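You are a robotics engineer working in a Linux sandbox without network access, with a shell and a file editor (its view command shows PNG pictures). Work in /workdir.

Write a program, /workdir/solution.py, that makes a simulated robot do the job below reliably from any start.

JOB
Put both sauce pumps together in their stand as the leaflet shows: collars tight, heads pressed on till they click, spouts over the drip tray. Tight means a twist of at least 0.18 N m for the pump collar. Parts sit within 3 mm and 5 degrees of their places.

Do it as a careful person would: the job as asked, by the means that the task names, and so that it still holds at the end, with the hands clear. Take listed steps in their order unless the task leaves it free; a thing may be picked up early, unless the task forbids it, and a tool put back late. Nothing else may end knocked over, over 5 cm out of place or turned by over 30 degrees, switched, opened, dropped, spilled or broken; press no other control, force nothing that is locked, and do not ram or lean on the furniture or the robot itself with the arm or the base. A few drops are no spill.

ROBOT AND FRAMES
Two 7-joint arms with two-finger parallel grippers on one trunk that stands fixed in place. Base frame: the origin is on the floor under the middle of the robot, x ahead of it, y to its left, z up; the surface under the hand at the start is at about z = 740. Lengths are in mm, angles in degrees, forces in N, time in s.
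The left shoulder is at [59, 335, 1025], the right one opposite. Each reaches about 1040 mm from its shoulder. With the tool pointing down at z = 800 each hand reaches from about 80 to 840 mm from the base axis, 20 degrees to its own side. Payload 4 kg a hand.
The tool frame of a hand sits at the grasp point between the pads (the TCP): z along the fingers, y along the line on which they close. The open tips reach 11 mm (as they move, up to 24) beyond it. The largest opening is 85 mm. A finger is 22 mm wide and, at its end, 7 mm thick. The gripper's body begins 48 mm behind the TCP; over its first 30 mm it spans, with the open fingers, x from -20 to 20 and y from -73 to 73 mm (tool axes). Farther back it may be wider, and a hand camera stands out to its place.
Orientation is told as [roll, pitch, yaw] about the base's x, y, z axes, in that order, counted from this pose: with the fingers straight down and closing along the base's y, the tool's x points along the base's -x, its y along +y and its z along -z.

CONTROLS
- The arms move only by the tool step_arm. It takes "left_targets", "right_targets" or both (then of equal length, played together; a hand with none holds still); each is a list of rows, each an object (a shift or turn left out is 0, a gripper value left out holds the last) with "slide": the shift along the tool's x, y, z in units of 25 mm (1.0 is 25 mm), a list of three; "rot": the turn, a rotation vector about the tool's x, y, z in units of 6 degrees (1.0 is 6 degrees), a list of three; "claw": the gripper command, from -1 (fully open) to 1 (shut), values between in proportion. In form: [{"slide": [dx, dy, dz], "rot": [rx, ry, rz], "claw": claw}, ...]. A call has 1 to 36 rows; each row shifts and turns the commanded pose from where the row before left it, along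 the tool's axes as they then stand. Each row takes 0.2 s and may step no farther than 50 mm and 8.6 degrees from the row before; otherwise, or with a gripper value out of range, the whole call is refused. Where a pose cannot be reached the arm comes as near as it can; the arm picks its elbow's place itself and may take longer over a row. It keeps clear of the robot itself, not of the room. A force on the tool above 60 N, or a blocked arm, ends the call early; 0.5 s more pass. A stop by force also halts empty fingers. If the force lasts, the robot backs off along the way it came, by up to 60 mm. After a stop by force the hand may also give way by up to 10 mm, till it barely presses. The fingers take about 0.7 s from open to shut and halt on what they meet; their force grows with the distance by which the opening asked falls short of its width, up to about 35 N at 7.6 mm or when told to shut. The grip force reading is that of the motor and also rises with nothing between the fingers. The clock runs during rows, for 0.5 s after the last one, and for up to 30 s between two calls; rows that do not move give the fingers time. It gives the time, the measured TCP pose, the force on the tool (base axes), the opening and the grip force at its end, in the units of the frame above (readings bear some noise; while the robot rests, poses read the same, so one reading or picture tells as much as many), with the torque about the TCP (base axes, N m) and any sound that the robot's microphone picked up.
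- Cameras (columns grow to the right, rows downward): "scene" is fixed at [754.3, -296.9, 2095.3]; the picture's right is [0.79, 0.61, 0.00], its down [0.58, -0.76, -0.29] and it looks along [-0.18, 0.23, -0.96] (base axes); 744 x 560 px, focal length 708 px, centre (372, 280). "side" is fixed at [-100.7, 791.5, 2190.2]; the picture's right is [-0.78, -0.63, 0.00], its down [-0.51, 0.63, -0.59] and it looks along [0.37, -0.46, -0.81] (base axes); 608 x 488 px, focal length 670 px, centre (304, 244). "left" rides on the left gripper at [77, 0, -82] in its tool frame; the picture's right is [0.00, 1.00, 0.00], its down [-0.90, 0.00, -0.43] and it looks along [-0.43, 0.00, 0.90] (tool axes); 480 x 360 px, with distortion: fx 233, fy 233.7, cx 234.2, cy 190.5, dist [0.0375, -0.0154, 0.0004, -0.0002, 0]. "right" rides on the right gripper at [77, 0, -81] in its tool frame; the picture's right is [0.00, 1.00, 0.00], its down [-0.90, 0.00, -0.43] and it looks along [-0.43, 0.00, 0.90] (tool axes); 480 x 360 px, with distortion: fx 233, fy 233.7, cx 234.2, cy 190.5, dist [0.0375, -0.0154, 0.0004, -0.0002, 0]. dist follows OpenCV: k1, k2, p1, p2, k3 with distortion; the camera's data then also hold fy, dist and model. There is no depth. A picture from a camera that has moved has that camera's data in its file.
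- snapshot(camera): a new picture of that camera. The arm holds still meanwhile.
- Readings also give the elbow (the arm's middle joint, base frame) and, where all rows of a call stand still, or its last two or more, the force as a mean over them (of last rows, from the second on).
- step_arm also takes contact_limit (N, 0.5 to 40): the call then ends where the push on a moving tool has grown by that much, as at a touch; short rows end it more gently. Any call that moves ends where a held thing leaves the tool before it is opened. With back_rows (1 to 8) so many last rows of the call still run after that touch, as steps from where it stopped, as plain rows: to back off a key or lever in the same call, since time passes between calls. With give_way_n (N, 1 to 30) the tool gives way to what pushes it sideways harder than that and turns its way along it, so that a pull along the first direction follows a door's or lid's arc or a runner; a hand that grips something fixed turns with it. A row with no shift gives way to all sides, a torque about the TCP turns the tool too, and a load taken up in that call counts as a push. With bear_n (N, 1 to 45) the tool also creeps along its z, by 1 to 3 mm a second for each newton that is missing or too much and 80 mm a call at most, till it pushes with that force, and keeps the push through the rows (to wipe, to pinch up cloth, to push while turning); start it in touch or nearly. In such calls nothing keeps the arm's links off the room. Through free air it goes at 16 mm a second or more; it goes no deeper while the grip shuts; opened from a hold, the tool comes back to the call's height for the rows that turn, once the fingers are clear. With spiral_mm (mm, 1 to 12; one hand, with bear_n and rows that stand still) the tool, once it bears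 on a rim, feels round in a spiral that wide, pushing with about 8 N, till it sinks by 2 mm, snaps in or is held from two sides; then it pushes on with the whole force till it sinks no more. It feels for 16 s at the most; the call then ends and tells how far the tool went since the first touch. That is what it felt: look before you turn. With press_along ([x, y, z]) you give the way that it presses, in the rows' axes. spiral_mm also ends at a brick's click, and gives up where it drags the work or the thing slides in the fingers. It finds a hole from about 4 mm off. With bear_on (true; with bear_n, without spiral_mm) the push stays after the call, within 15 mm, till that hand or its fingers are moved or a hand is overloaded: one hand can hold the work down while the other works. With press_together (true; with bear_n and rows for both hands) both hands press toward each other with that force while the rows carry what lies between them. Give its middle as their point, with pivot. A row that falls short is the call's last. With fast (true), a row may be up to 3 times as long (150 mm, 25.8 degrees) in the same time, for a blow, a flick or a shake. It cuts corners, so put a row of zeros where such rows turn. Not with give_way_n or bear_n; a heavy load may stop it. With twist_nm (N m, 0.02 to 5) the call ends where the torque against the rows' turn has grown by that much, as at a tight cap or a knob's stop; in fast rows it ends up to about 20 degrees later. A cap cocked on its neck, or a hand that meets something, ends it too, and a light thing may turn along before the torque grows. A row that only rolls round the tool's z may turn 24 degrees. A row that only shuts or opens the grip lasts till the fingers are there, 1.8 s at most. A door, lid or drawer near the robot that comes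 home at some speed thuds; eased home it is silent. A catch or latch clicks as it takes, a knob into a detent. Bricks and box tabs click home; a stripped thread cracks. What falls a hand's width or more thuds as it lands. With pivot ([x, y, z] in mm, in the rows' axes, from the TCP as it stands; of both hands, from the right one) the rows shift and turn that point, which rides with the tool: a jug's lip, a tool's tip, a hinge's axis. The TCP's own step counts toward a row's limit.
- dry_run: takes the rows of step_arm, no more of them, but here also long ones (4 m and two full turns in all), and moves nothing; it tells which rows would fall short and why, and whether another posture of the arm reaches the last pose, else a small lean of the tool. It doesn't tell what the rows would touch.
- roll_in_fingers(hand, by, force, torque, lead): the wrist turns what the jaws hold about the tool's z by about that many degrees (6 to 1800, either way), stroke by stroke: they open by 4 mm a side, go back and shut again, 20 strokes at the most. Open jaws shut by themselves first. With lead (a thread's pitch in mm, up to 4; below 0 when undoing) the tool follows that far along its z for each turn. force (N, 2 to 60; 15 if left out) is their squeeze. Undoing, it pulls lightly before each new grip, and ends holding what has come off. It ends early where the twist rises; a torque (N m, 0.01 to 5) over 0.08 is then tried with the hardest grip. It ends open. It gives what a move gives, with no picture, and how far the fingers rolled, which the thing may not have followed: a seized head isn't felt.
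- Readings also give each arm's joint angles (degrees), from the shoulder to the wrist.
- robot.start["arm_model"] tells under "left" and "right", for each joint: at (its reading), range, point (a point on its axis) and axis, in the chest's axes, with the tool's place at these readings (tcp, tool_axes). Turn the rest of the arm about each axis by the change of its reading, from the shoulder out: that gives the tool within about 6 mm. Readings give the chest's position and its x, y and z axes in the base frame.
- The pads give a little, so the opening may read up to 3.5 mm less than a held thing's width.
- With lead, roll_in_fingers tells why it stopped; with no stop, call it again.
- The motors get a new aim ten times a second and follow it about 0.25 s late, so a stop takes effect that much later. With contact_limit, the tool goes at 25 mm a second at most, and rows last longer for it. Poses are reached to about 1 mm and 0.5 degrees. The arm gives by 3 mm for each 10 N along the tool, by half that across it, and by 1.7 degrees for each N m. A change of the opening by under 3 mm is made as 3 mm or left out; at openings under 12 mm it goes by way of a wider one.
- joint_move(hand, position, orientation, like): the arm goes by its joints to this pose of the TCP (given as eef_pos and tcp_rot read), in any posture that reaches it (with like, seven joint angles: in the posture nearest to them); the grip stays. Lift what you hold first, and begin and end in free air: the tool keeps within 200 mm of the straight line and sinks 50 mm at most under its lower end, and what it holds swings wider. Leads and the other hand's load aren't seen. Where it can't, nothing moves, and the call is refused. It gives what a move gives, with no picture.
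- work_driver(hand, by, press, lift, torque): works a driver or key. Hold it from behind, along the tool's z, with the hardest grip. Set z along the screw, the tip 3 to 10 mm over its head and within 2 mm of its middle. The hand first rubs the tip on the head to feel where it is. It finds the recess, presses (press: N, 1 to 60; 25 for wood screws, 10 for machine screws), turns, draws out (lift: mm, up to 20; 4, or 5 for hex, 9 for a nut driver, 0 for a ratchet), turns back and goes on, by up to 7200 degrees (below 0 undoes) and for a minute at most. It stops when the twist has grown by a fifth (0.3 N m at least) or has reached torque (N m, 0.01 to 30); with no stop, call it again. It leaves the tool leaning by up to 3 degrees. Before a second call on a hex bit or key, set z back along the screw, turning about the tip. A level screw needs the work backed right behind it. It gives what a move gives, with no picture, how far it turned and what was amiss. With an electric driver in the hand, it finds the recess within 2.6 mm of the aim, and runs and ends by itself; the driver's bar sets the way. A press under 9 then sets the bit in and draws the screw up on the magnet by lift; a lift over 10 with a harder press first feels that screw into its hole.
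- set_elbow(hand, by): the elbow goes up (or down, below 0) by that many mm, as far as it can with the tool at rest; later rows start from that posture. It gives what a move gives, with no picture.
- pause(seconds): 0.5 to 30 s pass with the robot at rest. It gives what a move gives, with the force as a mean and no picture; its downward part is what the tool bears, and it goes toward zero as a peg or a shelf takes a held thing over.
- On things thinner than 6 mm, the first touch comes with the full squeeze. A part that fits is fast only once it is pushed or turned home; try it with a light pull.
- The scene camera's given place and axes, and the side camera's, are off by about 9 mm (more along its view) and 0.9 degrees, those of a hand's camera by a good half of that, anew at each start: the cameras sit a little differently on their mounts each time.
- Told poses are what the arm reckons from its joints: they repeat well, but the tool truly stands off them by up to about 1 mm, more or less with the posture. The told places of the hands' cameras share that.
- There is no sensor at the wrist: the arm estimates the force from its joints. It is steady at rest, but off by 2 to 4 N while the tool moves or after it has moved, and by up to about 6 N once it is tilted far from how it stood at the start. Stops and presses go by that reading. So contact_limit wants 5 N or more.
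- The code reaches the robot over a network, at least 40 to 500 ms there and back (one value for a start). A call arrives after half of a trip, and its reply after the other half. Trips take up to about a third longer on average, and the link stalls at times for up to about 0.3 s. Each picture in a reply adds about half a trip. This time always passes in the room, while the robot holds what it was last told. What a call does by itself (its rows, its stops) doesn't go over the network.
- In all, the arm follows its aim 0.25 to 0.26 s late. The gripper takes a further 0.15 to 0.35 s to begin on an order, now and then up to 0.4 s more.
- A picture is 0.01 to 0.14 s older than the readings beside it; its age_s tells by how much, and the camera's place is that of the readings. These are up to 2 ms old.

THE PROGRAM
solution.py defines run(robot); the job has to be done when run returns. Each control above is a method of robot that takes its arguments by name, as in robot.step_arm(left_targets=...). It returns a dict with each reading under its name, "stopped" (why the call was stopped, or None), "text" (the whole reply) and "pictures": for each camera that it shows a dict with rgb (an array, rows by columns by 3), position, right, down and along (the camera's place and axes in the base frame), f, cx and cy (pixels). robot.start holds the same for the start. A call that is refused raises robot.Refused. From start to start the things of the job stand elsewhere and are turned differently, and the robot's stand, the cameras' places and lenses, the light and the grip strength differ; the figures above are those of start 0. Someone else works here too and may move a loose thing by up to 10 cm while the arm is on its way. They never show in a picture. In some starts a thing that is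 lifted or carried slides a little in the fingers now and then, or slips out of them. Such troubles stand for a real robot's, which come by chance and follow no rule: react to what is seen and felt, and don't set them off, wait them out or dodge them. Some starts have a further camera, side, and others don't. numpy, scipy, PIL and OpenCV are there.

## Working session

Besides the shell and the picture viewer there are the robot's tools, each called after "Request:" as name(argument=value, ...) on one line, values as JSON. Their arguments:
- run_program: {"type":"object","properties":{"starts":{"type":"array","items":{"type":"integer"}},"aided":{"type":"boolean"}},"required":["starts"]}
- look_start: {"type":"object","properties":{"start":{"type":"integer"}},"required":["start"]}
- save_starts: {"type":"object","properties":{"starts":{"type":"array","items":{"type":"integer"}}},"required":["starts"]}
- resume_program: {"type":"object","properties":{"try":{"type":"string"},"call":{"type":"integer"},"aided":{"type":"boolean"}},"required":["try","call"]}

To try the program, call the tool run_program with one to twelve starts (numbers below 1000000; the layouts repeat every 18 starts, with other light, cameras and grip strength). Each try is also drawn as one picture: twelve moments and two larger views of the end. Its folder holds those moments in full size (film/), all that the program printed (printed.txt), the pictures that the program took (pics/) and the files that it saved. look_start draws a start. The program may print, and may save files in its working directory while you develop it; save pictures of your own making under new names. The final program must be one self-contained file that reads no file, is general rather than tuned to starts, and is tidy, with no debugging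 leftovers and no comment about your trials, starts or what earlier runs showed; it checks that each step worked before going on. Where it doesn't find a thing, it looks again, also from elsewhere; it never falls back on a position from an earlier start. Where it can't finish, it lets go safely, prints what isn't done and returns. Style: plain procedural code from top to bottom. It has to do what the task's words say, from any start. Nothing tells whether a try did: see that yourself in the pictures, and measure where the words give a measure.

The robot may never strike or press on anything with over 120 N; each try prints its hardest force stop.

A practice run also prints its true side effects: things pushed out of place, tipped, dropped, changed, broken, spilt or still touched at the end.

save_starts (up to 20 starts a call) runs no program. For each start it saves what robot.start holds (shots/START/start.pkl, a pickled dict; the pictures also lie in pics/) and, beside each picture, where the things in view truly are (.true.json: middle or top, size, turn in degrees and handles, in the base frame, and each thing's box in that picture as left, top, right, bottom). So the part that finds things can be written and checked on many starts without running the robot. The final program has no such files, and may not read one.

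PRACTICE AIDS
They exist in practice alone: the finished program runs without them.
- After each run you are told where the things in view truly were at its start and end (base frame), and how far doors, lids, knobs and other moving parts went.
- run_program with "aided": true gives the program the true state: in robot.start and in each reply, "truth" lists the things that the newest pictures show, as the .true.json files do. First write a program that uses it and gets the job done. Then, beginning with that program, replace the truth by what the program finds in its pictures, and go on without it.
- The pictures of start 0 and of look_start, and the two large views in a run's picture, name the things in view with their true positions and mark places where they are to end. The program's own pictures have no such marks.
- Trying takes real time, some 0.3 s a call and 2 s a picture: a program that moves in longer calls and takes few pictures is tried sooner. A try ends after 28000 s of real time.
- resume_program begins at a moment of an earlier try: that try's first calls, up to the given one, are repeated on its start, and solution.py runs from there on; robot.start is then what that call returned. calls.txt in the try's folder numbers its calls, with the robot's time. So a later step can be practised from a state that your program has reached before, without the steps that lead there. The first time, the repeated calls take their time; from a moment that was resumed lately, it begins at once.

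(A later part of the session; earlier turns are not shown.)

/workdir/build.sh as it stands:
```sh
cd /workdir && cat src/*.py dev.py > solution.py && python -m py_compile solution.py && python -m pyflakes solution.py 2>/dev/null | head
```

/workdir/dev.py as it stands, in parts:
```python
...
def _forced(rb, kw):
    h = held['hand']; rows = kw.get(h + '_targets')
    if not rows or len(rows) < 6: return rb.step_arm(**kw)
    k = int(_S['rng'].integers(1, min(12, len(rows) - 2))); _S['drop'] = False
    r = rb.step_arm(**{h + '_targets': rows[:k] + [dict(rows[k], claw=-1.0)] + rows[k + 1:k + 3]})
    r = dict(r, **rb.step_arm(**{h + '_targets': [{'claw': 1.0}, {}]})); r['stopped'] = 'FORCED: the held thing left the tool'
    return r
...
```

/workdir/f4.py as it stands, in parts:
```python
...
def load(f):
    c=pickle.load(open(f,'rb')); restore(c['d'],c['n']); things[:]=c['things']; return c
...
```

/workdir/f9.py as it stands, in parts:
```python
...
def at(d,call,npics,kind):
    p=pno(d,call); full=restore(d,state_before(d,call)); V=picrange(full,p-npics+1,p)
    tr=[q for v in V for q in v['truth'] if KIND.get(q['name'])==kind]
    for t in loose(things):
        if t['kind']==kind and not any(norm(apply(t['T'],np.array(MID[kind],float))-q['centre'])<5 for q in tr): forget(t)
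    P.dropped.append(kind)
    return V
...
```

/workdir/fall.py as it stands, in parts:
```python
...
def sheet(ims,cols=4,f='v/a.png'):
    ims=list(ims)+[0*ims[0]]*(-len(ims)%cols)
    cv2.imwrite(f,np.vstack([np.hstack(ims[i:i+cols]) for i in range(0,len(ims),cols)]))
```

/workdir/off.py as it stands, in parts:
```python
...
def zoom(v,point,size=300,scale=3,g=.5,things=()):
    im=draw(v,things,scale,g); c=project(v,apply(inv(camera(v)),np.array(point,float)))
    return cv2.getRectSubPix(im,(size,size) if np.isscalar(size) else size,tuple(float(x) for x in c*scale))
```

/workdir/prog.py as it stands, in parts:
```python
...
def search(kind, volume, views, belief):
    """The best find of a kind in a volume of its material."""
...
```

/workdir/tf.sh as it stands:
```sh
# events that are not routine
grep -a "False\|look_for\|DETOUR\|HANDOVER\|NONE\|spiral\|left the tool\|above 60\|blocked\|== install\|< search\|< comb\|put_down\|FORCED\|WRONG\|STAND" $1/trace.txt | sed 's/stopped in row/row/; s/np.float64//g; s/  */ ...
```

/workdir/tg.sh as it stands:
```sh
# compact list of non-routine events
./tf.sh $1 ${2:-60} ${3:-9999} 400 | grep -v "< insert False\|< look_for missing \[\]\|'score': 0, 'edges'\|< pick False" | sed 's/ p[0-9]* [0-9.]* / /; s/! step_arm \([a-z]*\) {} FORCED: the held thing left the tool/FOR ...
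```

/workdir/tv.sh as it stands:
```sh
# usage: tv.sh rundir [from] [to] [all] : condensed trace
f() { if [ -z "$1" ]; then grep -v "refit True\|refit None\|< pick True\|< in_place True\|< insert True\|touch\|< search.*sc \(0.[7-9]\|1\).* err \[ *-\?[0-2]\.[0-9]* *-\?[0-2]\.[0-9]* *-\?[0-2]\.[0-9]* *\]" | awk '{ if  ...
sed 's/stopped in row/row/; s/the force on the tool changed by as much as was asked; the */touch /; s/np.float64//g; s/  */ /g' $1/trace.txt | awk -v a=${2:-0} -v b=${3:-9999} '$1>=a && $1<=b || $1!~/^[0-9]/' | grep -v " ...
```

```bash
cd /workdir
cat > f33.py <<'EOF'
import glob,re,collections
C=collections.Counter(); N=0
for d in sorted(glob.glob('runs/0[1-9]*')):
    if int(d[5:8])<14: continue
    try: L=open(d+'/trace.txt',errors='ignore').read().split('\n')
    except: continue
    if not any('calibrate_cameras' in l for l in L) or any('FORCED' in l for l in L): continue
    N+=1; kind=None; ev=[]
    for l in L:
        if '== install' in l: kind=l.split()[-1]
        if 'left the tool' in l:
            m=re.search(r"\] (\[[^\]]*\]) F",l); ev.append((kind,m.group(1) if m else '')); C[kind]+=1
    ok='Both pumps' in open(d+'/printed.txt',errors='ignore').read()
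    if ev or not ok: print(d[5:],ok,ev)
print(N,C)
EOF
python3 f33.py
```

```text
014_start3 False []
015_start100 False []
015_start101 False []
015_start102 False []
015_start103 False [('barrel', '[521.0, -328.4, 963.9]')]
015_start104 False []
015_start105 False []
015_start106 False [('lid', '[572.5, -254.3, 907.7]')]
015_start107 False []
015_start109 False [('lid', '[510.7, -112.1, 909.8]'), ('barrel', '[448.1, -60.1, 813.5]')]
016_start100 False []
016_start101 False []
016_start103 False [('lid', '[538.4, -183.6, 908.9]')]
016_start105 False []
016_start106 False [('head', '[358.7, 30.0, 946.7]'), ('head', '[406.1, 142.7, 947.2]')]
016_start107 False []
016_start109 False [('lid', '[518.1, -179.8, 906.7]'), ('plunger', '[433.2, -241.9, 875.6]')]
017_start112 True [('tray', '[542.6, 5.6, 938.3]')]
017_start113 True [('lid', '[575.5, -205.6, 814.4]'), ('tray', '[289.4, -314.5, 808.5]')]
022_start122 False [('barrel', '[557.5, 110.5, 978.0]')]
022_start124 False [('head', '[471.9, -405.8, 961.9]')]
027_start219 False []
029_start232 False [('jar', '[593.0, 209.8, 954.0]')]
030_start247 False [('barrel', '[524.4, -93.8, 977.0]')]
031_start250 True [('lid', '[512.9, 110.3, 814.7]')]
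031_start252 True [('jar', '[589.7, 94.7, 948.3]')]
031_start255 True [('jar', '[517.7, -11.1, 948.3]'), ('lid', '[590.2, 178.9, 908.1]')]
031_start257 True [('head', '[412.3, 187.1, 962.9]')]
63 Counter({'lid': 7, 'barrel': 4, 'head': 4, 'jar': 3, 'tray': 2, 'plunger': 1})
```

```bash
cd /workdir && cat force.off; echo '{"jar":0.2,"lid":0.25,"barrel":0.3,"ball":0.0,"plunger":0.2,"collar":0.1,"head":0.3,"tray":0.4}' > force.json && sed -i 's/integers(1, min(12, len(rows) - 2))/integers(1, len(rows) - 2)/' dev.py && ./build.sh && grep -c "len(rows) - 2" solution.py
```

```text
{"jar":0.2,"lid":0.25,"barrel":0.25,"ball":0.2,"plunger":0.25,"collar":0.35,"head":0.3,"tray":0.45}
1
```

Request:
run_program(starts=[258,259,260,261,262,263,264,265,266], aided=true)

```text
start 258: the program ran to its end; ended at 1174 s after 575 calls; force stops 0; side effects: none; picture: runs/032_start258/film.png
truly, at the start (base frame, mm): pump stand middle [511.0, -12.0, 762.0], turned -95.0 degrees; strawberry jar middle [540.0, 271.0, 789.0], turned -167.0 degrees; jar lid middle [556.0, 160.0, 762.0], turned -150.0 degrees; pump barrel middle [297.0, 215.0, 796.0], turned -27.0 degrees; valve ball middle [443.0, 352.0, 747.0], turned 96.0 degrees; pump plunger middle [347.0, 315.0, 801.0], turned 98.0 degrees; chocolate jar middle [556.0, -289.0, 789.0], turned -93.0 degrees; jar lid middle [468.0, -397.0, 752.0], turned -76.0 degrees; pump barrel middle [486.0, -322.0, 796.0], turned -177.0 degrees; valve ball middle [511.0, -215.0, 757.0], turned 8.0 degrees; pump plunger middle [489.0, -262.0, 801.0], turned 15.0 degrees; drip tray middle [313.0, -217.0, 759.0], turned 71.0 degrees; pump collar middle [348.0, 129.0, 760.0], turned 100.0 degrees; pump head middle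 [401.0, 273.0, 763.0], turned -14.0 degrees; pump collar middle [407.0, -257.0, 763.0], turned -162.0 degrees; pump head middle [604.0, -413.0, 753.0], turned 21.0 degrees
truly, at the end (base frame, mm): pump stand middle [511.0, -12.0, 762.0], turned -95.0 degrees; strawberry jar middle [552.0, 33.0, 787.0], turned -96.0 degrees; jar lid middle [553.0, 33.0, 832.0], turned 83.0 degrees; pump barrel middle [544.0, -63.0, 806.0], turned -32.0 degrees; valve ball middle [544.0, -63.0, 770.0], turned -42.0 degrees; pump plunger middle [552.0, 33.0, 842.0], turned 60.0 degrees; chocolate jar middle [544.0, -64.0, 787.0], turned -96.0 degrees; jar lid middle [544.0, -64.0, 832.0], turned -97.0 degrees; pump barrel middle [552.0, 33.0, 806.0], turned -134.0 degrees; valve ball middle [552.0, 33.0, 770.0], turned -22.0 degrees; pump plunger middle [544.0, -63.0, 842.0], turned -156.0 degrees; drip tray middle [456.0, -8.0, 757.0], turned -95.0 degrees; pump collar middle [544.0, -64.0, 846.0], turned -2.0 degrees; pump head middle [508.0, -60.0, 895.0], turned -95.0 degrees; pump collar middle [553.0, 33.0, 846.0], turned 136.0 degrees; pump head middle [517.0, 35.0, 895.0], turned -94.0 degrees
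Both pumps are put together.
 str:53 cho:28 lid:30 lid:70 bar:27 bar:29 bal:99 bal:35 plu:106 plu:37 col:201 col:175 hea:49 hea:43 tra:35 | real 841 cpu 99 calls 574

start 259: the program ran to its end; ended at 1337 s after 692 calls; force stops 0; side effects: none; picture: runs/032_start259/film.png
truly, at the start (base frame, mm): pump stand middle [462.0, -23.0, 762.0], turned -93.0 degrees; strawberry jar middle [574.0, 311.0, 789.0], turned -96.0 degrees; jar lid middle [569.0, 146.0, 762.0], turned 70.0 degrees; pump barrel middle [470.0, 276.0, 796.0], turned 163.0 degrees; valve ball middle [433.0, 387.0, 747.0], turned -127.0 degrees; pump plunger middle [288.0, 284.0, 801.0], turned 144.0 degrees; chocolate jar middle [555.0, -300.0, 789.0], turned -90.0 degrees; jar lid middle [568.0, -206.0, 762.0], turned 116.0 degrees; pump barrel middle [458.0, -283.0, 796.0], turned 160.0 degrees; valve ball middle [588.0, -361.0, 747.0], turned 73.0 degrees; pump plunger middle [428.0, -364.0, 791.0], turned -172.0 degrees; drip tray middle [286.0, -277.0, 759.0], turned -111.0 degrees; pump collar middle [413.0, 134.0, 760.0], turned 21.0 degrees; pump head middle [356.0, 271.0, 763.0], turned -1.0 degrees; pump collar middle [380.0, -180.0, 763.0], turned -90.0 degrees; pump head middle [380.0, -276.0, 763.0], turned 0.0 degrees
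truly, at the end (base frame, mm): pump stand middle [462.0, -23.0, 762.0], turned -93.0 degrees; strawberry jar middle [501.0, 23.0, 787.0], turned -94.0 degrees; jar lid middle [502.0, 23.0, 832.0], turned 86.0 degrees; pump barrel middle [497.0, -74.0, 806.0], turned -56.0 degrees; valve ball middle [502.0, 23.0, 770.0], turned -178.0 degrees; pump plunger middle [502.0, 23.0, 842.0], turned 176.0 degrees; chocolate jar middle [497.0, -73.0, 787.0], turned -94.0 degrees; jar lid middle [497.0, -73.0, 832.0], turned -94.0 degrees; pump barrel middle [502.0, 23.0, 806.0], turned -160.0 degrees; pump plunger middle [497.0, -74.0, 842.0], turned 123.0 degrees; drip tray middle [408.0, -20.0, 757.0], turned -92.0 degrees; pump collar middle [502.0, 23.0, 846.0], turned 64.0 degrees; pump head middle [461.0, -72.0, 895.0], turned -93.0 degrees; pump collar middle [497.0, -73.0, 846.0], turned -136.0 degrees; pump head middle [466.0, 23.0, 895.0], turned -91.0 degrees; pump parts board middle [423.0, 249.0, 759.0], turned -91.0 degrees
Both pumps are put together.
 str:49 cho:26 lid:102 lid:30 bar:101 bar:136 bal:35 bal:35 plu:97 plu:35 col:112 col:106 hea:44 hea:43 tra:238 | real 934 cpu 126 calls 688

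start 260: the program ran to its end; ended at 1380 s after 591 calls; force stops 0; side effects: none; picture: runs/032_start260/film.png
truly, at the start (base frame, mm): pump stand middle [472.0, -53.0, 762.0], turned -143.0 degrees; strawberry jar middle [555.0, 250.0, 789.0], turned -90.0 degrees; jar lid middle [555.0, 145.0, 762.0], turned -90.0 degrees; pump barrel middle [311.0, 178.0, 796.0], turned -7.0 degrees; valve ball middle [451.0, 338.0, 747.0], turned -82.0 degrees; pump plunger middle [481.0, 240.0, 801.0], turned -156.0 degrees; chocolate jar middle [592.0, -343.0, 789.0], turned 37.0 degrees; jar lid middle [555.0, -245.0, 762.0], turned -90.0 degrees; pump barrel middle [461.0, -416.0, 786.0], turned -24.0 degrees; valve ball middle [401.0, -291.0, 757.0], turned 179.0 degrees; pump plunger middle [421.0, -361.0, 801.0], turned 72.0 degrees; drip tray middle [301.0, -348.0, 759.0], turned 26.0 degrees; pump collar middle [417.0, 113.0, 763.0], turned 141.0 degrees; pump head middle [394.0, 227.0, 763.0], turned -61.0 degrees; pump collar middle [380.0, -230.0, 763.0], turned -90.0 degrees; pump head middle [577.0, -441.0, 753.0], turned 118.0 degrees
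truly, at the end (base frame, mm): pump stand middle [472.0, -53.0, 762.0], turned -143.0 degrees; strawberry jar middle [533.0, -55.0, 787.0], turned -144.0 degrees; jar lid middle [455.0, -111.0, 832.0], turned 34.0 degrees; pump barrel middle [533.0, -54.0, 806.0], turned -12.0 degrees; valve ball middle [455.0, -111.0, 770.0], turned 173.0 degrees; pump plunger middle [533.0, -54.0, 842.0], turned 171.0 degrees; chocolate jar middle [455.0, -111.0, 787.0], turned 35.0 degrees; jar lid middle [533.0, -55.0, 832.0], turned -145.0 degrees; pump barrel middle [455.0, -111.0, 806.0], turned 25.0 degrees; valve ball middle [533.0, -54.0, 770.0], turned 144.0 degrees; pump plunger middle [455.0, -111.0, 842.0], turned 111.0 degrees; drip tray middle [301.0, -348.0, 759.0], turned 26.0 degrees; pump collar middle [533.0, -55.0, 846.0], turned 120.0 degrees; pump head middle [512.0, -25.0, 895.0], turned -144.0 degrees; pump collar middle [455.0, -111.0, 846.0], turned -103.0 degrees; pump head middle [540.0, 197.0, 763.0], turned 180.0 degrees
Stopped: the right arm was stopped on its way. Not in place: head of the chocolate pump, drip tray.
 str:142 cho:37 lid:136 lid:38 bar:34 bar:35 bal:40 bal:38 plu:31 plu:35 col:111 col:112 hea:56 | real 931 cpu 105 calls 589

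start 261: the program ran to its end; ended at 1459 s after 639 calls; force stops 0; side effects: none; picture: runs/032_start261/film.png
truly, at the start (base frame, mm): pump stand middle [545.0, -57.0, 762.0], turned -91.0 degrees; strawberry jar middle [683.0, 178.0, 784.0], turned 175.0 degrees; jar lid middle [594.0, 336.0, 754.0], turned -114.0 degrees; pump barrel middle [347.0, 230.0, 796.0], turned -150.0 degrees; valve ball middle [513.0, 91.0, 757.0], turned -69.0 degrees; pump plunger middle [586.0, 259.0, 801.0], turned 21.0 degrees; chocolate jar middle [576.0, -342.0, 789.0], turned 24.0 degrees; jar lid middle [598.0, -232.0, 762.0], turned -46.0 degrees; pump barrel middle [643.0, -430.0, 786.0], turned -109.0 degrees; valve ball middle [510.0, -207.0, 757.0], turned 71.0 degrees; pump plunger middle [450.0, -414.0, 791.0], turned -58.0 degrees; drip tray middle [332.0, -207.0, 759.0], turned -62.0 degrees; pump collar middle [507.0, 318.0, 759.0], turned -176.0 degrees; pump head middle [436.0, 291.0, 760.0], turned -169.0 degrees; pump collar middle [430.0, -230.0, 763.0], turned -90.0 degrees; pump head middle [430.0, -326.0, 763.0], turned 0.0 degrees
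truly, at the end (base frame, mm): pump stand middle [546.0, -57.0, 762.0], turned -91.0 degrees; strawberry jar middle [584.0, -9.0, 787.0], turned 88.0 degrees; jar lid middle [582.0, -105.0, 832.0], turned 87.0 degrees; pump barrel middle [582.0, -106.0, 806.0], turned 120.0 degrees; pump plunger middle [585.0, -9.0, 842.0], turned -5.0 degrees; chocolate jar middle [582.0, -105.0, 787.0], turned 88.0 degrees; jar lid middle [584.0, -9.0, 832.0], turned 87.0 degrees; pump barrel middle [584.0, -9.0, 806.0], turned -66.0 degrees; pump plunger middle [582.0, -105.0, 842.0], turned -15.0 degrees; drip tray middle [491.0, -55.0, 757.0], turned 89.0 degrees; pump collar middle [584.0, -9.0, 846.0], turned 48.0 degrees; pump head middle [546.0, -105.0, 895.0], turned -90.0 degrees; pump collar middle [582.0, -105.0, 846.0], turned -88.0 degrees; pump head middle [549.0, -8.0, 895.0], turned -91.0 degrees; pump parts board middle [490.0, -295.0, 759.0], turned -90.0 degrees; pump parts board middle [490.0, 195.0, 759.0], turned -90.0 degrees
Both pumps are put together.
 str:54 cho:37 lid:117 lid:119 bar:37 bar:38 bal:51 bal:104 plu:32 plu:34 col:126 col:111 hea:60 hea:202 tra:138 | real 980 cpu 122 calls 637

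start 262: the program ran to its end; ended at 703 s after 331 calls; force stops 0; side effects: none; picture: runs/032_start262/film.png
truly, at the start (base frame, mm): pump stand middle [493.0, -4.0, 762.0], turned 180.0 degrees; strawberry jar middle [636.0, 297.0, 785.0], turned -176.0 degrees; jar lid middle [522.0, 148.0, 762.0], turned 141.0 degrees; pump barrel middle [544.0, 305.0, 796.0], turned 16.0 degrees; valve ball middle [394.0, 166.0, 757.0], turned 21.0 degrees; pump plunger middle [283.0, 232.0, 801.0], turned 123.0 degrees; chocolate jar middle [605.0, -319.0, 789.0], turned -58.0 degrees; jar lid middle [532.0, -215.0, 762.0], turned -99.0 degrees; pump barrel middle [613.0, -199.0, 796.0], turned 36.0 degrees; valve ball middle [456.0, -202.0, 757.0], turned -166.0 degrees; pump plunger middle [531.0, -393.0, 791.0], turned 107.0 degrees; drip tray middle [266.0, -313.0, 756.0], turned 108.0 degrees; pump collar middle [342.0, 168.0, 763.0], turned 169.0 degrees; pump head middle [309.0, 298.0, 760.0], turned -106.0 degrees; pump collar middle [510.0, -300.0, 763.0], turned -150.0 degrees; pump head middle [408.0, -307.0, 760.0], turned 5.0 degrees
truly, at the end (base frame, mm): pump stand middle [493.0, -4.0, 762.0], turned 180.0 degrees; strawberry jar middle [541.0, -42.0, 787.0], turned 180.0 degrees; jar lid middle [522.0, 148.0, 762.0], turned 141.0 degrees; pump barrel middle [544.0, 305.0, 796.0], turned 17.0 degrees; valve ball middle [394.0, 166.0, 757.0], turned 21.0 degrees; pump plunger middle [283.0, 232.0, 801.0], turned 123.0 degrees; chocolate jar middle [439.0, -171.0, 794.0], turned -12.0 degrees; jar lid middle [532.0, -215.0, 762.0], turned -99.0 degrees; pump barrel middle [613.0, -199.0, 796.0], turned 36.0 degrees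; valve ball middle [452.0, -217.0, 757.0], turned 174.0 degrees; pump plunger middle [531.0, -393.0, 791.0], turned 107.0 degrees; drip tray middle [266.0, -313.0, 756.0], turned 108.0 degrees; pump collar middle [342.0, 168.0, 763.0], turned 169.0 degrees; pump head middle [309.0, 298.0, 760.0], turned -106.0 degrees; pump collar middle [510.0, -300.0, 763.0], turned -150.0 degrees; pump head middle [408.0, -307.0, 760.0], turned 5.0 degrees
Stopped: a ball is nowhere to be seen. Not in place: jar of the chocolate pump, lid of the strawberry pump, lid of the chocolate pump, barrel of the strawberry pump, barrel of the chocolate pump, ball of the strawberry pump, ball of the chocolate pump, plunger of the strawberry pump, plunger of the chocolate pump, collar of the strawberry pump, collar of the chocolate pump, head of the strawberry pump, head of the chocolate pump, drip tray.
 str:119 | real 449 cpu 75 calls 330

start 263: the program ran to its end; ended at 1142 s after 530 calls; force stops 0; side effects: none; picture: runs/032_start263/film.png
truly, at the start (base frame, mm): pump stand middle [412.0, 2.0, 762.0], turned -33.0 degrees; strawberry jar middle [545.0, 267.0, 789.0], turned 85.0 degrees; jar lid middle [586.0, 186.0, 762.0], turned 86.0 degrees; pump barrel middle [301.0, 218.0, 796.0], turned 143.0 degrees; valve ball middle [354.0, 195.0, 757.0], turned -138.0 degrees; pump plunger middle [381.0, 303.0, 801.0], turned -89.0 degrees; chocolate jar middle [555.0, -300.0, 789.0], turned -90.0 degrees; jar lid middle [530.0, -201.0, 762.0], turned 20.0 degrees; pump barrel middle [455.0, -310.0, 796.0], turned -90.0 degrees; valve ball middle [475.0, -271.0, 757.0], turned -107.0 degrees; pump plunger middle [456.0, -385.0, 791.0], turned 102.0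 degrees; drip tray middle [284.0, -307.0, 759.0], turned -118.0 degrees; pump collar middle [457.0, 401.0, 753.0], turned -170.0 degrees; pump head middle [282.0, 296.0, 760.0], turned -90.0 degrees; pump collar middle [395.0, -212.0, 763.0], turned 127.0 degrees; pump head middle [601.0, -412.0, 753.0], turned -38.0 degrees
truly, at the end (base frame, mm): pump stand middle [412.0, 2.0, 762.0], turned -33.0 degrees; strawberry jar middle [392.0, 59.0, 787.0], turned -34.0 degrees; jar lid middle [392.0, 59.0, 832.0], turned 145.0 degrees; pump barrel middle [392.0, 59.0, 806.0], turned 137.0 degrees; valve ball middle [392.0, 59.0, 770.0], turned -155.0 degrees; pump plunger middle [475.0, 7.0, 842.0], turned -122.0 degrees; chocolate jar middle [474.0, 8.0, 787.0], turned -33.0 degrees; jar lid middle [475.0, 7.0, 832.0], turned -33.0 degrees; pump barrel middle [474.0, 7.0, 806.0], turned -48.0 degrees; valve ball middle [474.0, 7.0, 770.0], turned 8.0 degrees; pump plunger middle [391.0, 59.0, 842.0], turned -61.0 degrees; drip tray middle [383.0, -43.0, 757.0], turned -33.0 degrees; pump collar middle [392.0, 59.0, 846.0], turned 95.0 degrees; pump head middle [372.0, 28.0, 895.0], turned -32.0 degrees; pump collar middle [475.0, 7.0, 846.0], turned 142.0 degrees; pump head middle [456.0, -23.0, 895.0], turned -32.0 degrees
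Both pumps are put together.
 str:54 cho:120 lid:26 lid:32 bar:32 bar:31 bal:47 bal:35 plu:112 plu:40 col:109 col:109 hea:64 hea:45 tra:124 | real 822 cpu 98 calls 528

start 264: the program ran to its end; ended at 955 s after 463 calls; force stops 0; side effects: none; picture: runs/032_start264/film.png
truly, at the start (base frame, mm): pump stand middle [359.0, 2.0, 762.0], turned -121.0 degrees; strawberry jar middle [524.0, 286.0, 789.0], turned 176.0 degrees; jar lid middle [558.0, 369.0, 758.0], turned 90.0 degrees; pump barrel middle [368.0, 215.0, 796.0], turned -179.0 degrees; valve ball middle [559.0, 81.0, 747.0], turned 15.0 degrees; pump plunger middle [443.0, 218.0, 801.0], turned 43.0 degrees; chocolate jar middle [541.0, -321.0, 789.0], turned -64.0 degrees; jar lid middle [568.0, -187.0, 762.0], turned 56.0 degrees; pump barrel middle [416.0, -390.0, 786.0], turned 87.0 degrees; valve ball middle [424.0, -340.0, 757.0], turned -148.0 degrees; pump plunger middle [465.0, -216.0, 801.0], turned 5.0 degrees; drip tray middle [310.0, -245.0, 759.0], turned -90.0 degrees; pump collar middle [512.0, 200.0, 763.0], turned 159.0 degrees; pump head middle [308.0, 286.0, 763.0], turned 15.0 degrees; pump collar middle [380.0, -180.0, 763.0], turned -90.0 degrees; pump head middle [380.0, -276.0, 763.0], turned 0.0 degrees
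truly, at the end (base frame, mm): pump stand middle [359.0, 2.0, 762.0], turned -121.0 degrees; strawberry jar middle [416.0, 24.0, 787.0], turned -122.0 degrees; jar lid middle [367.0, -59.0, 832.0], turned -123.0 degrees; pump barrel middle [367.0, -59.0, 806.0], turned 153.0 degrees; valve ball middle [367.0, -59.0, 770.0], turned -8.0 degrees; pump plunger middle [367.0, -58.0, 842.0], turned 38.0 degrees; chocolate jar middle [367.0, -59.0, 787.0], turned -122.0 degrees; jar lid middle [417.0, 24.0, 832.0], turned 57.0 degrees; pump barrel middle [417.0, 24.0, 806.0], turned 147.0 degrees; pump plunger middle [417.0, 23.0, 842.0], turned 31.0 degrees; drip tray middle [314.0, 30.0, 757.0], turned 59.0 degrees; pump collar middle [417.0, 24.0, 846.0], turned 115.0 degrees; pump head middle [337.0, -40.0, 895.0], turned -121.0 degrees; pump collar middle [367.0, -59.0, 846.0], turned -104.0 degrees; pump head middle [386.0, 41.0, 895.0], turned -120.0 degrees; pump parts board middle [440.0, -245.0, 759.0], turned -90.0 degrees
Both pumps are put together.
 str:53 cho:30 lid:25 lid:38 bar:32 bar:28 bal:41 bal:38 plu:28 plu:29 col:109 col:110 hea:47 hea:58 tra:138 | real 733 cpu 89 calls 463

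start 265: the program ran to its end; ended at 1025 s after 517 calls; force stops 0; side effects: none; picture: runs/032_start265/film.png
truly, at the start (base frame, mm): pump stand middle [511.0, -38.0, 762.0], turned -180.0 degrees; strawberry jar middle [436.0, 213.0, 789.0], turned 86.0 degrees; jar lid middle [503.0, 333.0, 758.0], turned 150.0 degrees; pump barrel middle [348.0, 238.0, 796.0], turned -91.0 degrees; valve ball middle [635.0, 86.0, 747.0], turned 62.0 degrees; pump plunger middle [544.0, 222.0, 801.0], turned -94.0 degrees; chocolate jar middle [651.0, -414.0, 785.0], turned -99.0 degrees; jar lid middle [594.0, -235.0, 762.0], turned -90.0 degrees; pump barrel middle [520.0, -328.0, 796.0], turned -128.0 degrees; valve ball middle [665.0, -326.0, 747.0], turned -82.0 degrees; pump plunger middle [484.0, -252.0, 801.0], turned 96.0 degrees; drip tray middle [377.0, -348.0, 759.0], turned 33.0 degrees; pump collar middle [438.0, 78.0, 760.0], turned 175.0 degrees; pump head middle [320.0, 160.0, 760.0], turned -51.0 degrees; pump collar middle [419.0, -220.0, 763.0], turned -90.0 degrees; pump head middle [536.0, -430.0, 753.0], turned 93.0 degrees
truly, at the end (base frame, mm): pump stand middle [511.0, -38.0, 762.0], turned -180.0 degrees; strawberry jar middle [559.0, -75.0, 787.0], turned 0.0 degrees; jar lid middle [560.0, -76.0, 832.0], turned -180.0 degrees; pump barrel middle [464.0, -75.0, 806.0], turned 89.0 degrees; valve ball middle [464.0, -75.0, 770.0], turned -84.0 degrees; pump plunger middle [560.0, -76.0, 842.0], turned -133.0 degrees; chocolate jar middle [464.0, -75.0, 787.0], turned 180.0 degrees; jar lid middle [464.0, -75.0, 832.0], turned 180.0 degrees; pump barrel middle [560.0, -76.0, 806.0], turned -98.0 degrees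; valve ball middle [560.0, -76.0, 770.0], turned -62.0 degrees; pump plunger middle [552.0, -167.0, 752.0], turned 93.0 degrees; drip tray middle [377.0, -348.0, 759.0], turned 33.0 degrees; pump collar middle [438.0, 78.0, 760.0], turned 175.0 degrees; pump head middle [320.0, 160.0, 760.0], turned -51.0 degrees; pump collar middle [419.0, -220.0, 763.0], turned -90.0 degrees; pump head middle [536.0, -430.0, 753.0], turned 93.0 degrees
Stopped: there is no way to bring the plunger to its place. Not in place: plunger of the chocolate pump, collar of the strawberry pump, collar of the chocolate pump, head of the strawberry pump, head of the chocolate pump, drip tray.
 str:48 cho:120 lid:29 lid:32 bar:106 bar:115 bal:39 bal:32 plu:170 | real 692 cpu 153 calls 514

start 266: the program ran to its end; ended at 1764 s after 896 calls; force stops 0; side effects: none; picture: runs/032_start266/film.png
truly, at the start (base frame, mm): pump stand middle [622.0, -3.0, 762.0], turned 105.0 degrees; strawberry jar middle [687.0, 322.0, 789.0], turned -150.0 degrees; jar lid middle [516.0, 166.0, 762.0], turned 5.0 degrees; pump barrel middle [555.0, 310.0, 796.0], turned -90.0 degrees; valve ball middle [579.0, 382.0, 747.0], turned 21.0 degrees; pump plunger middle [533.0, 253.0, 801.0], turned -166.0 degrees; chocolate jar middle [685.0, -382.0, 779.0], turned -92.0 degrees; jar lid middle [630.0, -282.0, 762.0], turned -170.0 degrees; pump barrel middle [752.0, -310.0, 753.0], turned 94.0 degrees; valve ball middle [519.0, -334.0, 757.0], turned 100.0 degrees; pump plunger middle [538.0, -234.0, 801.0], turned -125.0 degrees; drip tray middle [385.0, -198.0, 759.0], turned -100.0 degrees; pump collar middle [430.0, 347.0, 763.0], turned -9.0 degrees; pump head middle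 [395.0, 236.0, 763.0], turned 145.0 degrees; pump collar middle [480.0, -180.0, 763.0], turned -90.0 degrees; pump head middle [532.0, -394.0, 753.0], turned 99.0 degrees
truly, at the end (base frame, mm): pump stand middle [622.0, -3.0, 762.0], turned 105.0 degrees; strawberry jar middle [599.0, -59.0, 787.0], turned -76.0 degrees; jar lid middle [599.0, -59.0, 832.0], turned -76.0 degrees; pump barrel middle [599.0, -59.0, 806.0], turned 141.0 degrees; valve ball middle [575.0, 34.0, 770.0], turned -13.0 degrees; pump plunger middle [574.0, 33.0, 842.0], turned 176.0 degrees; chocolate jar middle [574.0, 34.0, 787.0], turned -76.0 degrees; jar lid middle [574.0, 34.0, 832.0], turned 103.0 degrees; pump barrel middle [575.0, 34.0, 806.0], turned -173.0 degrees; valve ball middle [599.0, -59.0, 770.0], turned 143.0 degrees; pump plunger middle [599.0, -58.0, 842.0], turned -104.0 degrees; drip tray middle [673.0, 12.0, 757.0], turned 106.0 degrees; pump collar middle [574.0, 34.0, 846.0], turned -51.0 degrees; pump head middle [634.0, -49.0, 896.0], turned 105.0 degrees; pump collar middle [599.0, -59.0, 846.0], turned -128.0 degrees; pump head middle [609.0, 43.0, 896.0], turned 106.0 degrees
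Both pumps are put together.
 str:58 cho:28 lid:176 lid:88 bar:148 bar:125 bal:34 bal:31 plu:25 plu:26 col:184 col:107 hea:205 hea:107 tra:272 | real 1197 cpu 184 calls 892
```

```bash
cd /workdir && grep -c FORCED runs/032_*/trace.txt; for s in 260 262 265; do echo "--- $s"; ./tg.sh runs/032_start$s | sed -n '19,$p' | grep -v "== install" | cut -c1-190 | tail -32; done
```

```text
runs/032_start258/trace.txt:2
runs/032_start259/trace.txt:5
runs/032_start260/trace.txt:3
runs/032_start261/trace.txt:3
runs/032_start262/trace.txt:2
runs/032_start263/trace.txt:3
runs/032_start264/trace.txt:1
runs/032_start265/trace.txt:4
runs/032_start266/trace.txt:5
--- 260
 73 FORCED left [] [550, 220, 949]
 75 put_down None
 91 search strawberry jar [555 249 789. ] yaw 90 tilt 0 sc 0.81 | err [-0 0 -0. ] tyaw -90 ttilt 0
 99 comb strawberry jar [555 249 788] yaw 90 tilt 0 sc 0.86 | err [-0 0 -0] tyaw -90 ttilt 0 edges 1195 at [555 249 783]
 149 FORCED right [] [545, -217, 908]
 152 put_down None
 170 search lid [ 549 -240 762] yaw 88 tilt 0 sc 0.98 | err [0 0 0] tyaw -92 ttilt 0 
 180 comb lid [ 549 -240 762] yaw -92 tilt 0 sc 0.93 | err [0 0 0] tyaw -92 ttilt 0 edges 1019 at [ 549 -240 756]
 431 FORCED right [] [537, -409, 962]
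 433 put_down None
 451 search head [ 570 -505 752] yaw 25 tilt 82 sc 0.81 | err [0 1 1] tyaw 29 ttilt 77
 459 comb head [ 570 -506. 752] yaw 32 tilt 76 sc 0.88 | err [0 1. 1] tyaw 29 ttilt 77 edges 655 at [ 555 -495 754]
 460 make_plan right price 19 tilt 90 w 26 HANDOVER at [ 555 -496 754] 
 495 put_down None
 496 make_plan right price 19 tilt 90 w 26 HANDOVER at [ 555 -496 754] 
 507 ! step_arm right {} row 11 (right hand): the arm was blocked; the commanded pose is now the measure [] [547, -59, 1036]
 519 ! step_arm right {} row 6 (right hand): the arm was blocked (upper arm on something outside); the c [] [537, -16, 1035]
 522 ! step_arm right {} row 4 (right hand): the arm was blocked (upper arm on something outside); the c [] [521, -41, 1069]
 534 put_down None
 535 make_plan right price 19 tilt 90 w 26 HANDOVER at [ 555 -496 754] 
 548 ! step_arm right {} row 11 (right hand): the arm was blocked (upper arm on something outside); the [] [550, -69, 1030]
 559 ! step_arm right {} row 4 (right hand): the arm was blocked (upper arm on something outside); the c [] [502, 16, 1063]
 560 ! step_arm right {} row 4 (right hand): the arm was blocked (upper arm on something outside); the c [] [493, 12, 1060]
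 563 ! step_arm right {} row 3 (right hand): the arm was blocked (upper arm on something outside); the c [] [461, 16, 1105]
 565 ! step_arm right {} row 3 (right hand): the arm was blocked (upper arm on something outside); the c [] [452, 11, 1127]
 566 ! step_arm right {} row 4 (right hand): the arm was blocked (upper arm on something outside); the c [] [442, 25, 1125]
 568 ! step_arm right {} row 3 (right hand): the arm was blocked (upper arm on something outside); the c [] [433, 18, 1148]
 569 ! step_arm right {} row 4 (right hand): the arm was blocked (upper arm on something outside); the c [] [425, 19, 1144]
 571 ! step_arm right {} row 2 (right hand): the arm was blocked (upper arm on something outside); the c [] [419, 23, 1148]
 572 ! step_arm right {} row 4 (right hand): the arm was blocked (upper arm on something outside); the c [] [412, 34, 1146]
 580 put_down None
 581 ! step_arm right {} row 5 (right hand): the arm was blocked (upper arm on something outside); the c [] [408, 21, 1137]
--- 262
 72 FORCED left [] [615, 235, 948]
 74 put_down None
 90 search strawberry jar [673 275 778] yaw 150 tilt 0 sc 0.90 | err [-0 -0 -0] tyaw 150 ttilt 0
 95 comb strawberry jar [673 275 778] yaw 149 tilt 0 sc 0.85 | err [-0 -0 -0] tyaw 150 ttilt 0 edges 1197 at [673 275 773]
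 125 FORCED right [] [445, -81, 949]
 127 put_down None
 145 refit False ball [ 456 -201 757. ] yaw -0 tilt 0 sc 0.09 | err [ 4 15 0. ] tyaw 174 ttilt 120 
 145 search chocolate jar [ 438 -171 793] yaw -12 tilt 80 sc 0.57 | err [-0 -0 -0] tyaw -12 ttilt 80
 154 comb chocolate jar [ 438 -172 795] yaw 168 tilt 102 sc 0.75 | err [-0 -1 1] tyaw -12 ttilt 80 edges 515 at [ 439 -166 79
 154 look_for missing ['ball']
 328 look_for missing ['ball']
--- 265
 93 FORCED right [] [471, -148, 948]
 95 put_down None
 113 search chocolate jar [ 487 -161 785] yaw 11 tilt 10 sc 0.76 | err [-0 -0 -0] tyaw -169 ttilt 11
 123 comb chocolate jar [ 487 -161. 786] yaw 11 tilt 10 sc 0.70 | err [-0 -0. 0] tyaw -169 ttilt 11 edges 1074 at [ 487 -162 
 193 FORCED right [] [523, -162, 977]
 195 put_down None
 213 search barrel [ 522 -223 796] yaw 0 tilt 0 sc 0.92 | err [-0 -0 0] tyaw -112 ttilt 0 
 223 comb barrel [ 523. -222 796] yaw -0 tilt 0 sc 0.81 | err [-0. 0 0] tyaw -112 ttilt 0 edges 507 at [ 522 -223 803]
 255 FORCED left [] [396, 78, 978]
 257 put_down None
 273 search barrel [386 69 759] yaw -9 tilt 94 sc 0.87 | err [-0 0 0] tyaw 9 ttilt 96
 281 comb barrel [386 69 758] yaw -9 tilt 95 sc 0.84 | err [-0 0 -0] tyaw 9 ttilt 96 edges 666 at [385 62 758]
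 307 ! step_arm right {} row 2 (right hand): the arm was blocked (upper arm on something outside); the c [] [440, -134, 878]
 359 FORCED right [] [515, -127, 970]
 361 put_down None
 378 search plunger [ 511. -412 791] yaw 0 tilt 10 sc 0.24 | err [ -41. -245 39] tyaw 93 ttilt 84
 394 search plunger [ 511. -412 791] yaw 0 tilt 10 sc 0.24 | err [ -41. -245 39] tyaw 93 ttilt 84
 413 comb plunger [ 551 -166 752] yaw 94 tilt 83 sc 0.55 | err [-0 0 0] tyaw 93 ttilt 84 edges 677 at [ 565. -160. 745.]
 432 make_plan NONE
 448 search plunger [ 550 -168 752] yaw 102 tilt 84 sc 0.49 | err [-1 -1 0] tyaw 93 ttilt 84 
 458 comb plunger [ 551 -171. 755. ] yaw 94 tilt 83 sc 0.54 | err [-0 -4. 3. ] tyaw 93 ttilt 84 edges 499 at [ 551 -167 752]
 458 make_plan NONE
 475 search plunger [ 431 -185 801. ] yaw -0 tilt 0 sc 0.30 | err [-120 -18 49. ] tyaw 93 ttilt 84 
 503 search plunger [ 551. -166 752] yaw 93 tilt 84 sc 0.68 | err [-1. 0 0] tyaw 93 ttilt 84
 512 comb plunger [ 551 -167 752] yaw 95 tilt 82 sc 0.53 | err [-0 -0 0] tyaw 93 ttilt 84 edges 639 at [ 552. -166 752]
 512 make_plan NONE
```

```bash
cd /workdir && ./tv.sh runs/032_start260 459 535 | cut -c1-220; cat > f34.py <<'EOF'
from f9 import *
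L=pickle.load(open('runs/032_start260/log.pkl','rb'))
for i in range(466,524):
    n,k,r=L[i]
    if 'right_elbow' in r: print(i,n,list(k)[0][:5] if n=='step_arm' else k.get('hand'),r['right_eef_pos'],r['right_tcp_rot'],r['right_elbow'],r['right_width'],r['left_eef_pos'],r['left_width'])
d='032_start265'; V=at(d,512,4,'plunger')
ims=[zoom(v,(551,-166,752),(600,450),2) for v in V[1:]]
d='032_start262'; V=at(d,154,4,'chocolate jar')
ims+=[zoom(v,(452,-217,757),(600,450),2) for v in V[1:]]
sheet(ims,3)
EOF
rm -f v/a.png; python3 f34.py
```

```text
 459 p127 1093.7 < comb head [ 570.6 -506. 752.5] yaw 32 tilt 76.6 sc 0.88 | err [0.6 1. 1.5] tyaw 29.0 ttilt 77 edges 655 at [ 555.9 -495.9 754.3] cpu 5
 459 p127 1093.7 < look_for missing [] cpu 11
 460 p127 1093.7 < make_plan right price 19.1 tilt 90 w 26 HANDOVER at [ 555.7 -496.5 754.5] 
 486 p130 1155.7 < hand_over right 
 495 p131 1174.7 < put_down None w 46.9 39.3 
 496 p131 1174.7 < make_plan right price 19.1 tilt 90 w 26 HANDOVER at [ 555.7 -496.5 754.5] 
 507 p133 1198.5 ! step_arm right {} row 11 (right hand): the arm was blocked; the commanded pose is now the measure [] [547.7, -59.0, 1036.8] F [-2.8, -1.8, 2.0] w 27.1
 518 p134 1230.3 < hand_over right 
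 519 p134 1230.3 ! step_arm right {} row 6 (right hand): the arm was blocked (upper arm on something outside); the c [] [537.7, -16.7, 1035.8] F [1.1, -4.9, -7.2] w 27.1
 522 p134 1235.8 ! step_arm right {} row 4 (right hand): the arm was blocked (upper arm on something outside); the c [] [521.8, -41.0, 1069.0] F [-1.5, -2.1, -1.6] w 27.1
 534 p135 1262.7 < put_down None w 46.9 39.3 
 535 p135 1262.7 < make_plan right price 19.1 tilt 90 w 26 HANDOVER at [ 555.7 -496.5 754.5] 
466 step_arm right [517.4, -452.2, 801.9] [16.2, 39.1, 152.2] [306.1, -40.0, 1206.1] 39.3 [334.2, 339.9, 1028.9] 52.8
468 step_arm right [532.7, -472.8, 771.5] [14.3, 38.8, 150.9] [342.1, -50.0, 1162.9] 39.3 [334.2, 339.9, 1028.9] 52.8
469 step_arm right [532.7, -472.6, 771.5] [14.3, 38.8, 150.9] [342.1, -50.0, 1162.9] 27.1 [334.2, 339.9, 1028.8] 52.8
470 step_arm right [532.7, -472.5, 801.4] [14.2, 38.8, 150.9] [329.0, -62.0, 1206.0] 27.1 [334.2, 339.9, 1028.8] 52.8
471 step_arm right [534.2, -354.8, 977.7] [2.6, 37.3, 158.4] [147.9, -90.1, 1359.0] 27.1 [334.1, 339.9, 1028.8] 52.8
472 set_elbow right [534.2, -354.8, 977.7] [2.7, 37.4, 158.4] [133.0, -159.1, 1403.0] 27.1 [334.2, 339.9, 1028.9] 52.8
473 step_arm right [559.2, -225.0, 1006.8] [-40.6, 11.5, 115.1] [150.1, -49.0, 1325.0] 27.1 [334.2, 339.9, 1028.8] 52.8
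474 set_elbow right [558.8, -225.0, 1006.4] [-40.5, 11.5, 115.2] [142.1, -62.1, 1339.0] 27.1 [334.2, 339.9, 1028.8] 52.8
475 step_arm right [558.9, -225.6, 1006.0] [-41.0, 11.2, 114.5] [147.1, -51.9, 1329.0] 27.1 [334.2, 339.9, 1028.9] 52.8
476 set_elbow right [558.9, -224.8, 1006.1] [-41.0, 11.2, 114.6] [143.0, -60.1, 1336.9] 27.1 [334.2, 339.9, 1028.8] 52.8
477 step_arm right [558.6, -223.9, 1006.0] [-41.2, 10.6, 114.5] [144.9, -60.0, 1335.7] 27.1 [334.2, 339.9, 1028.9] 52.8
478 set_elbow right [558.6, -223.7, 1006.1] [-41.2, 10.6, 114.5] [139.1, -71.8, 1348.0] 27.1 [334.2, 339.9, 1028.8] 52.8
480 step_arm left_ [558.7, -224.0, 1006.1] [-41.2, 10.6, 114.5] [139.1, -71.8, 1348.0] 27.1 [334.2, 339.9, 1028.8] 46.9
481 step_arm left_ [558.6, -224.0, 1006.0] [-41.2, 10.6, 114.5] [139.1, -71.8, 1348.0] 27.1 [398.6, 106.5, 1100.1] 46.9
482 step_arm left_ [558.7, -224.0, 1006.0] [-41.2, 10.6, 114.5] [139.1, -71.8, 1348.0] 27.1 [398.6, 106.8, 1100.3] 46.9
483 step_arm left_ [558.7, -224.0, 1006.0] [-41.2, 10.6, 114.5] [139.1, -71.8, 1348.0] 27.1 [398.6, 106.8, 1100.2] 46.9
484 step_arm left_ [558.7, -224.0, 1006.0] [-41.2, 10.6, 114.5] [139.1, -71.8, 1348.0] 27.1 [398.6, 106.8, 1100.3] 46.9
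485 step_arm left_ [558.7, -224.0, 1006.0] [-41.2, 10.6, 114.5] [139.1, -71.8, 1348.0] 27.1 [398.6, 106.8, 1100.2] 46.9
486 step_arm left_ [558.7, -224.0, 1006.0] [-41.2, 10.6, 114.5] [139.1, -71.8, 1348.0] 27.1 [333.3, 340.6, 1027.7] 46.9
487 step_arm right [545.2, -362.9, 979.9] [-4.1, 37.3, 148.8] [187.9, -44.2, 1306.1] 27.1 [333.3, 340.5, 1027.9] 46.9
488 set_elbow right [545.1, -362.7, 979.9] [-4.1, 37.3, 148.8] [142.9, -165.9, 1403.9] 27.1 [333.3, 340.5, 1027.9] 46.9
489 step_arm right [533.5, -471.2, 957.7] [17.6, 38.6, 153.4] [240.0, -66.0, 1298.9] 27.1 [333.5, 340.4, 1027.9] 46.9
490 set_elbow right [533.4, -471.0, 957.7] [17.5, 38.6, 153.4] [222.1, -105.0, 1340.9] 27.1 [333.4, 340.5, 1027.9] 46.9
492 step_arm right [533.7, -472.3, 811.9] [18.7, 38.2, 155.1] [324.0, -189.0, 1320.9] 27.1 [333.5, 340.4, 1027.9] 46.9
493 step_arm right [533.7, -472.3, 771.7] [18.7, 38.2, 155.1] [360.0, -240.0, 1304.9] 27.1 [333.4, 340.5, 1027.9] 46.9
494 step_arm right [533.8, -472.3, 771.7] [18.7, 38.2, 155.1] [360.0, -240.0, 1304.9] 39.3 [333.4, 340.5, 1027.9] 46.9
495 step_arm right [511.9, -442.1, 812.5] [18.7, 38.2, 155.1] [313.1, -220.0, 1343.0] 39.3 [333.4, 340.5, 1027.8] 46.9
497 step_arm right [512.2, -442.2, 812.5] [18.7, 38.2, 155.1] [313.1, -220.0, 1343.0] 39.3 [333.4, 340.5, 1027.9] 46.9
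498 step_arm right [511.6, -442.2, 956.4] [17.4, 38.6, 153.5] [183.0, -291.8, 1425.1] 39.3 [333.4, 340.5, 1027.9] 46.9
500 step_arm right [516.4, -451.6, 801.3] [14.1, 39.0, 151.4] [332.0, -294.9, 1344.0] 39.3 [333.4, 340.5, 1027.9] 46.9
502 step_arm right [533.2, -472.8, 772.3] [13.6, 38.7, 150.8] [361.2, -316.9, 1318.2] 39.3 [333.4, 340.5, 1027.9] 46.9
503 step_arm right [533.2, -472.7, 772.3] [13.6, 38.7, 150.8] [361.1, -317.2, 1319.0] 27.1 [333.4, 340.5, 1027.9] 46.9
504 step_arm right [533.6, -472.3, 802.3] [13.5, 38.7, 150.8] [334.1, -308.1, 1343.1] 27.1 [333.4, 340.5, 1027.8] 46.9
505 step_arm right [534.6, -353.5, 978.5] [2.4, 37.4, 158.5] [143.0, -338.9, 1436.9] 27.1 [333.4, 340.5, 1027.9] 46.9
506 step_arm right [563.5, -206.5, 1023.4] [-24.9, -39.5, 53.0] [120.0, -340.1, 1441.0] 27.1 [333.4, 340.5, 1027.9] 46.9
507 step_arm right [547.7, -59.0, 1036.8] [43.0, -53.1, -6.6] [257.1, -483.9, 1362.9] 27.1 [334.2, 340.3, 1027.2] 46.9
508 set_elbow right [549.1, -64.4, 1032.0] [42.5, -52.2, -7.0] [237.1, -452.9, 1387.1] 27.1 [334.2, 337.9, 1028.2] 46.9
509 step_arm right [519.6, -50.1, 1070.0] [42.6, -52.1, -7.1] [188.9, -444.0, 1409.0] 27.1 [334.2, 338.0, 1028.1] 46.9
510 step_arm right [539.4, 59.5, 1050.2] [62.0, -59.3, -10.7] [372.0, -462.0, 1274.9] 27.1 [333.9, 338.0, 1028.3] 46.9
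511 set_elbow right [539.4, 59.4, 1050.1] [62.0, -59.3, -10.7] [339.2, -426.0, 1324.9] 27.1 [333.9, 338.0, 1028.3] 46.9
513 step_arm left_ [539.4, 59.4, 1050.2] [62.0, -59.3, -10.7] [339.1, -426.9, 1325.0] 27.1 [333.9, 338.0, 1028.3] 46.9
514 step_arm left_ [539.4, 59.3, 1050.2] [62.0, -59.3, -10.7] [339.1, -426.9, 1325.0] 27.1 [477.8, 142.7, 1097.2] 46.9
515 step_arm left_ [539.4, 59.3, 1050.2] [62.0, -59.3, -10.6] [339.1, -426.9, 1325.0] 27.1 [536.7, 88.8, 1056.8] 46.9
516 step_arm left_ [539.4, 59.3, 1050.2] [62.0, -59.3, -10.6] [339.1, -426.9, 1325.0] 27.1 [536.7, 89.0, 1057.0] 46.9
517 step_arm left_ [539.4, 59.4, 1050.2] [62.0, -59.2, -10.6] [339.1, -426.9, 1325.0] 27.1 [501.1, 122.8, 1081.7] 46.9
518 step_arm left_ [539.4, 59.3, 1050.2] [62.0, -59.3, -10.6] [339.1, -426.9, 1325.0] 27.1 [334.0, 339.9, 1027.9] 46.9
519 step_arm right [537.7, -16.7, 1035.8] [52.0, -53.6, -9.8] [302.9, -482.8, 1333.1] 27.1 [334.5, 338.9, 1027.7] 46.9
520 set_elbow right [537.5, -16.7, 1035.8] [52.0, -53.6, -9.8] [284.0, -459.1, 1357.0] 27.1 [333.8, 339.1, 1028.4] 46.9
521 step_arm right [508.3, -12.9, 1076.3] [52.1, -53.5, -9.8] [245.0, -469.9, 1376.1] 27.1 [333.8, 339.1, 1028.3] 46.9
522 step_arm right [521.8, -41.0, 1069.0] [46.2, -53.8, -6.5] [230.9, -482.1, 1377.9] 27.1 [333.9, 339.0, 1028.4] 46.9
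523 set_elbow right [521.8, -40.7, 1068.8] [46.2, -53.8, -6.5] [217.0, -463.9, 1392.0] 27.1 [333.8, 339.1, 1028.4] 46.9
```

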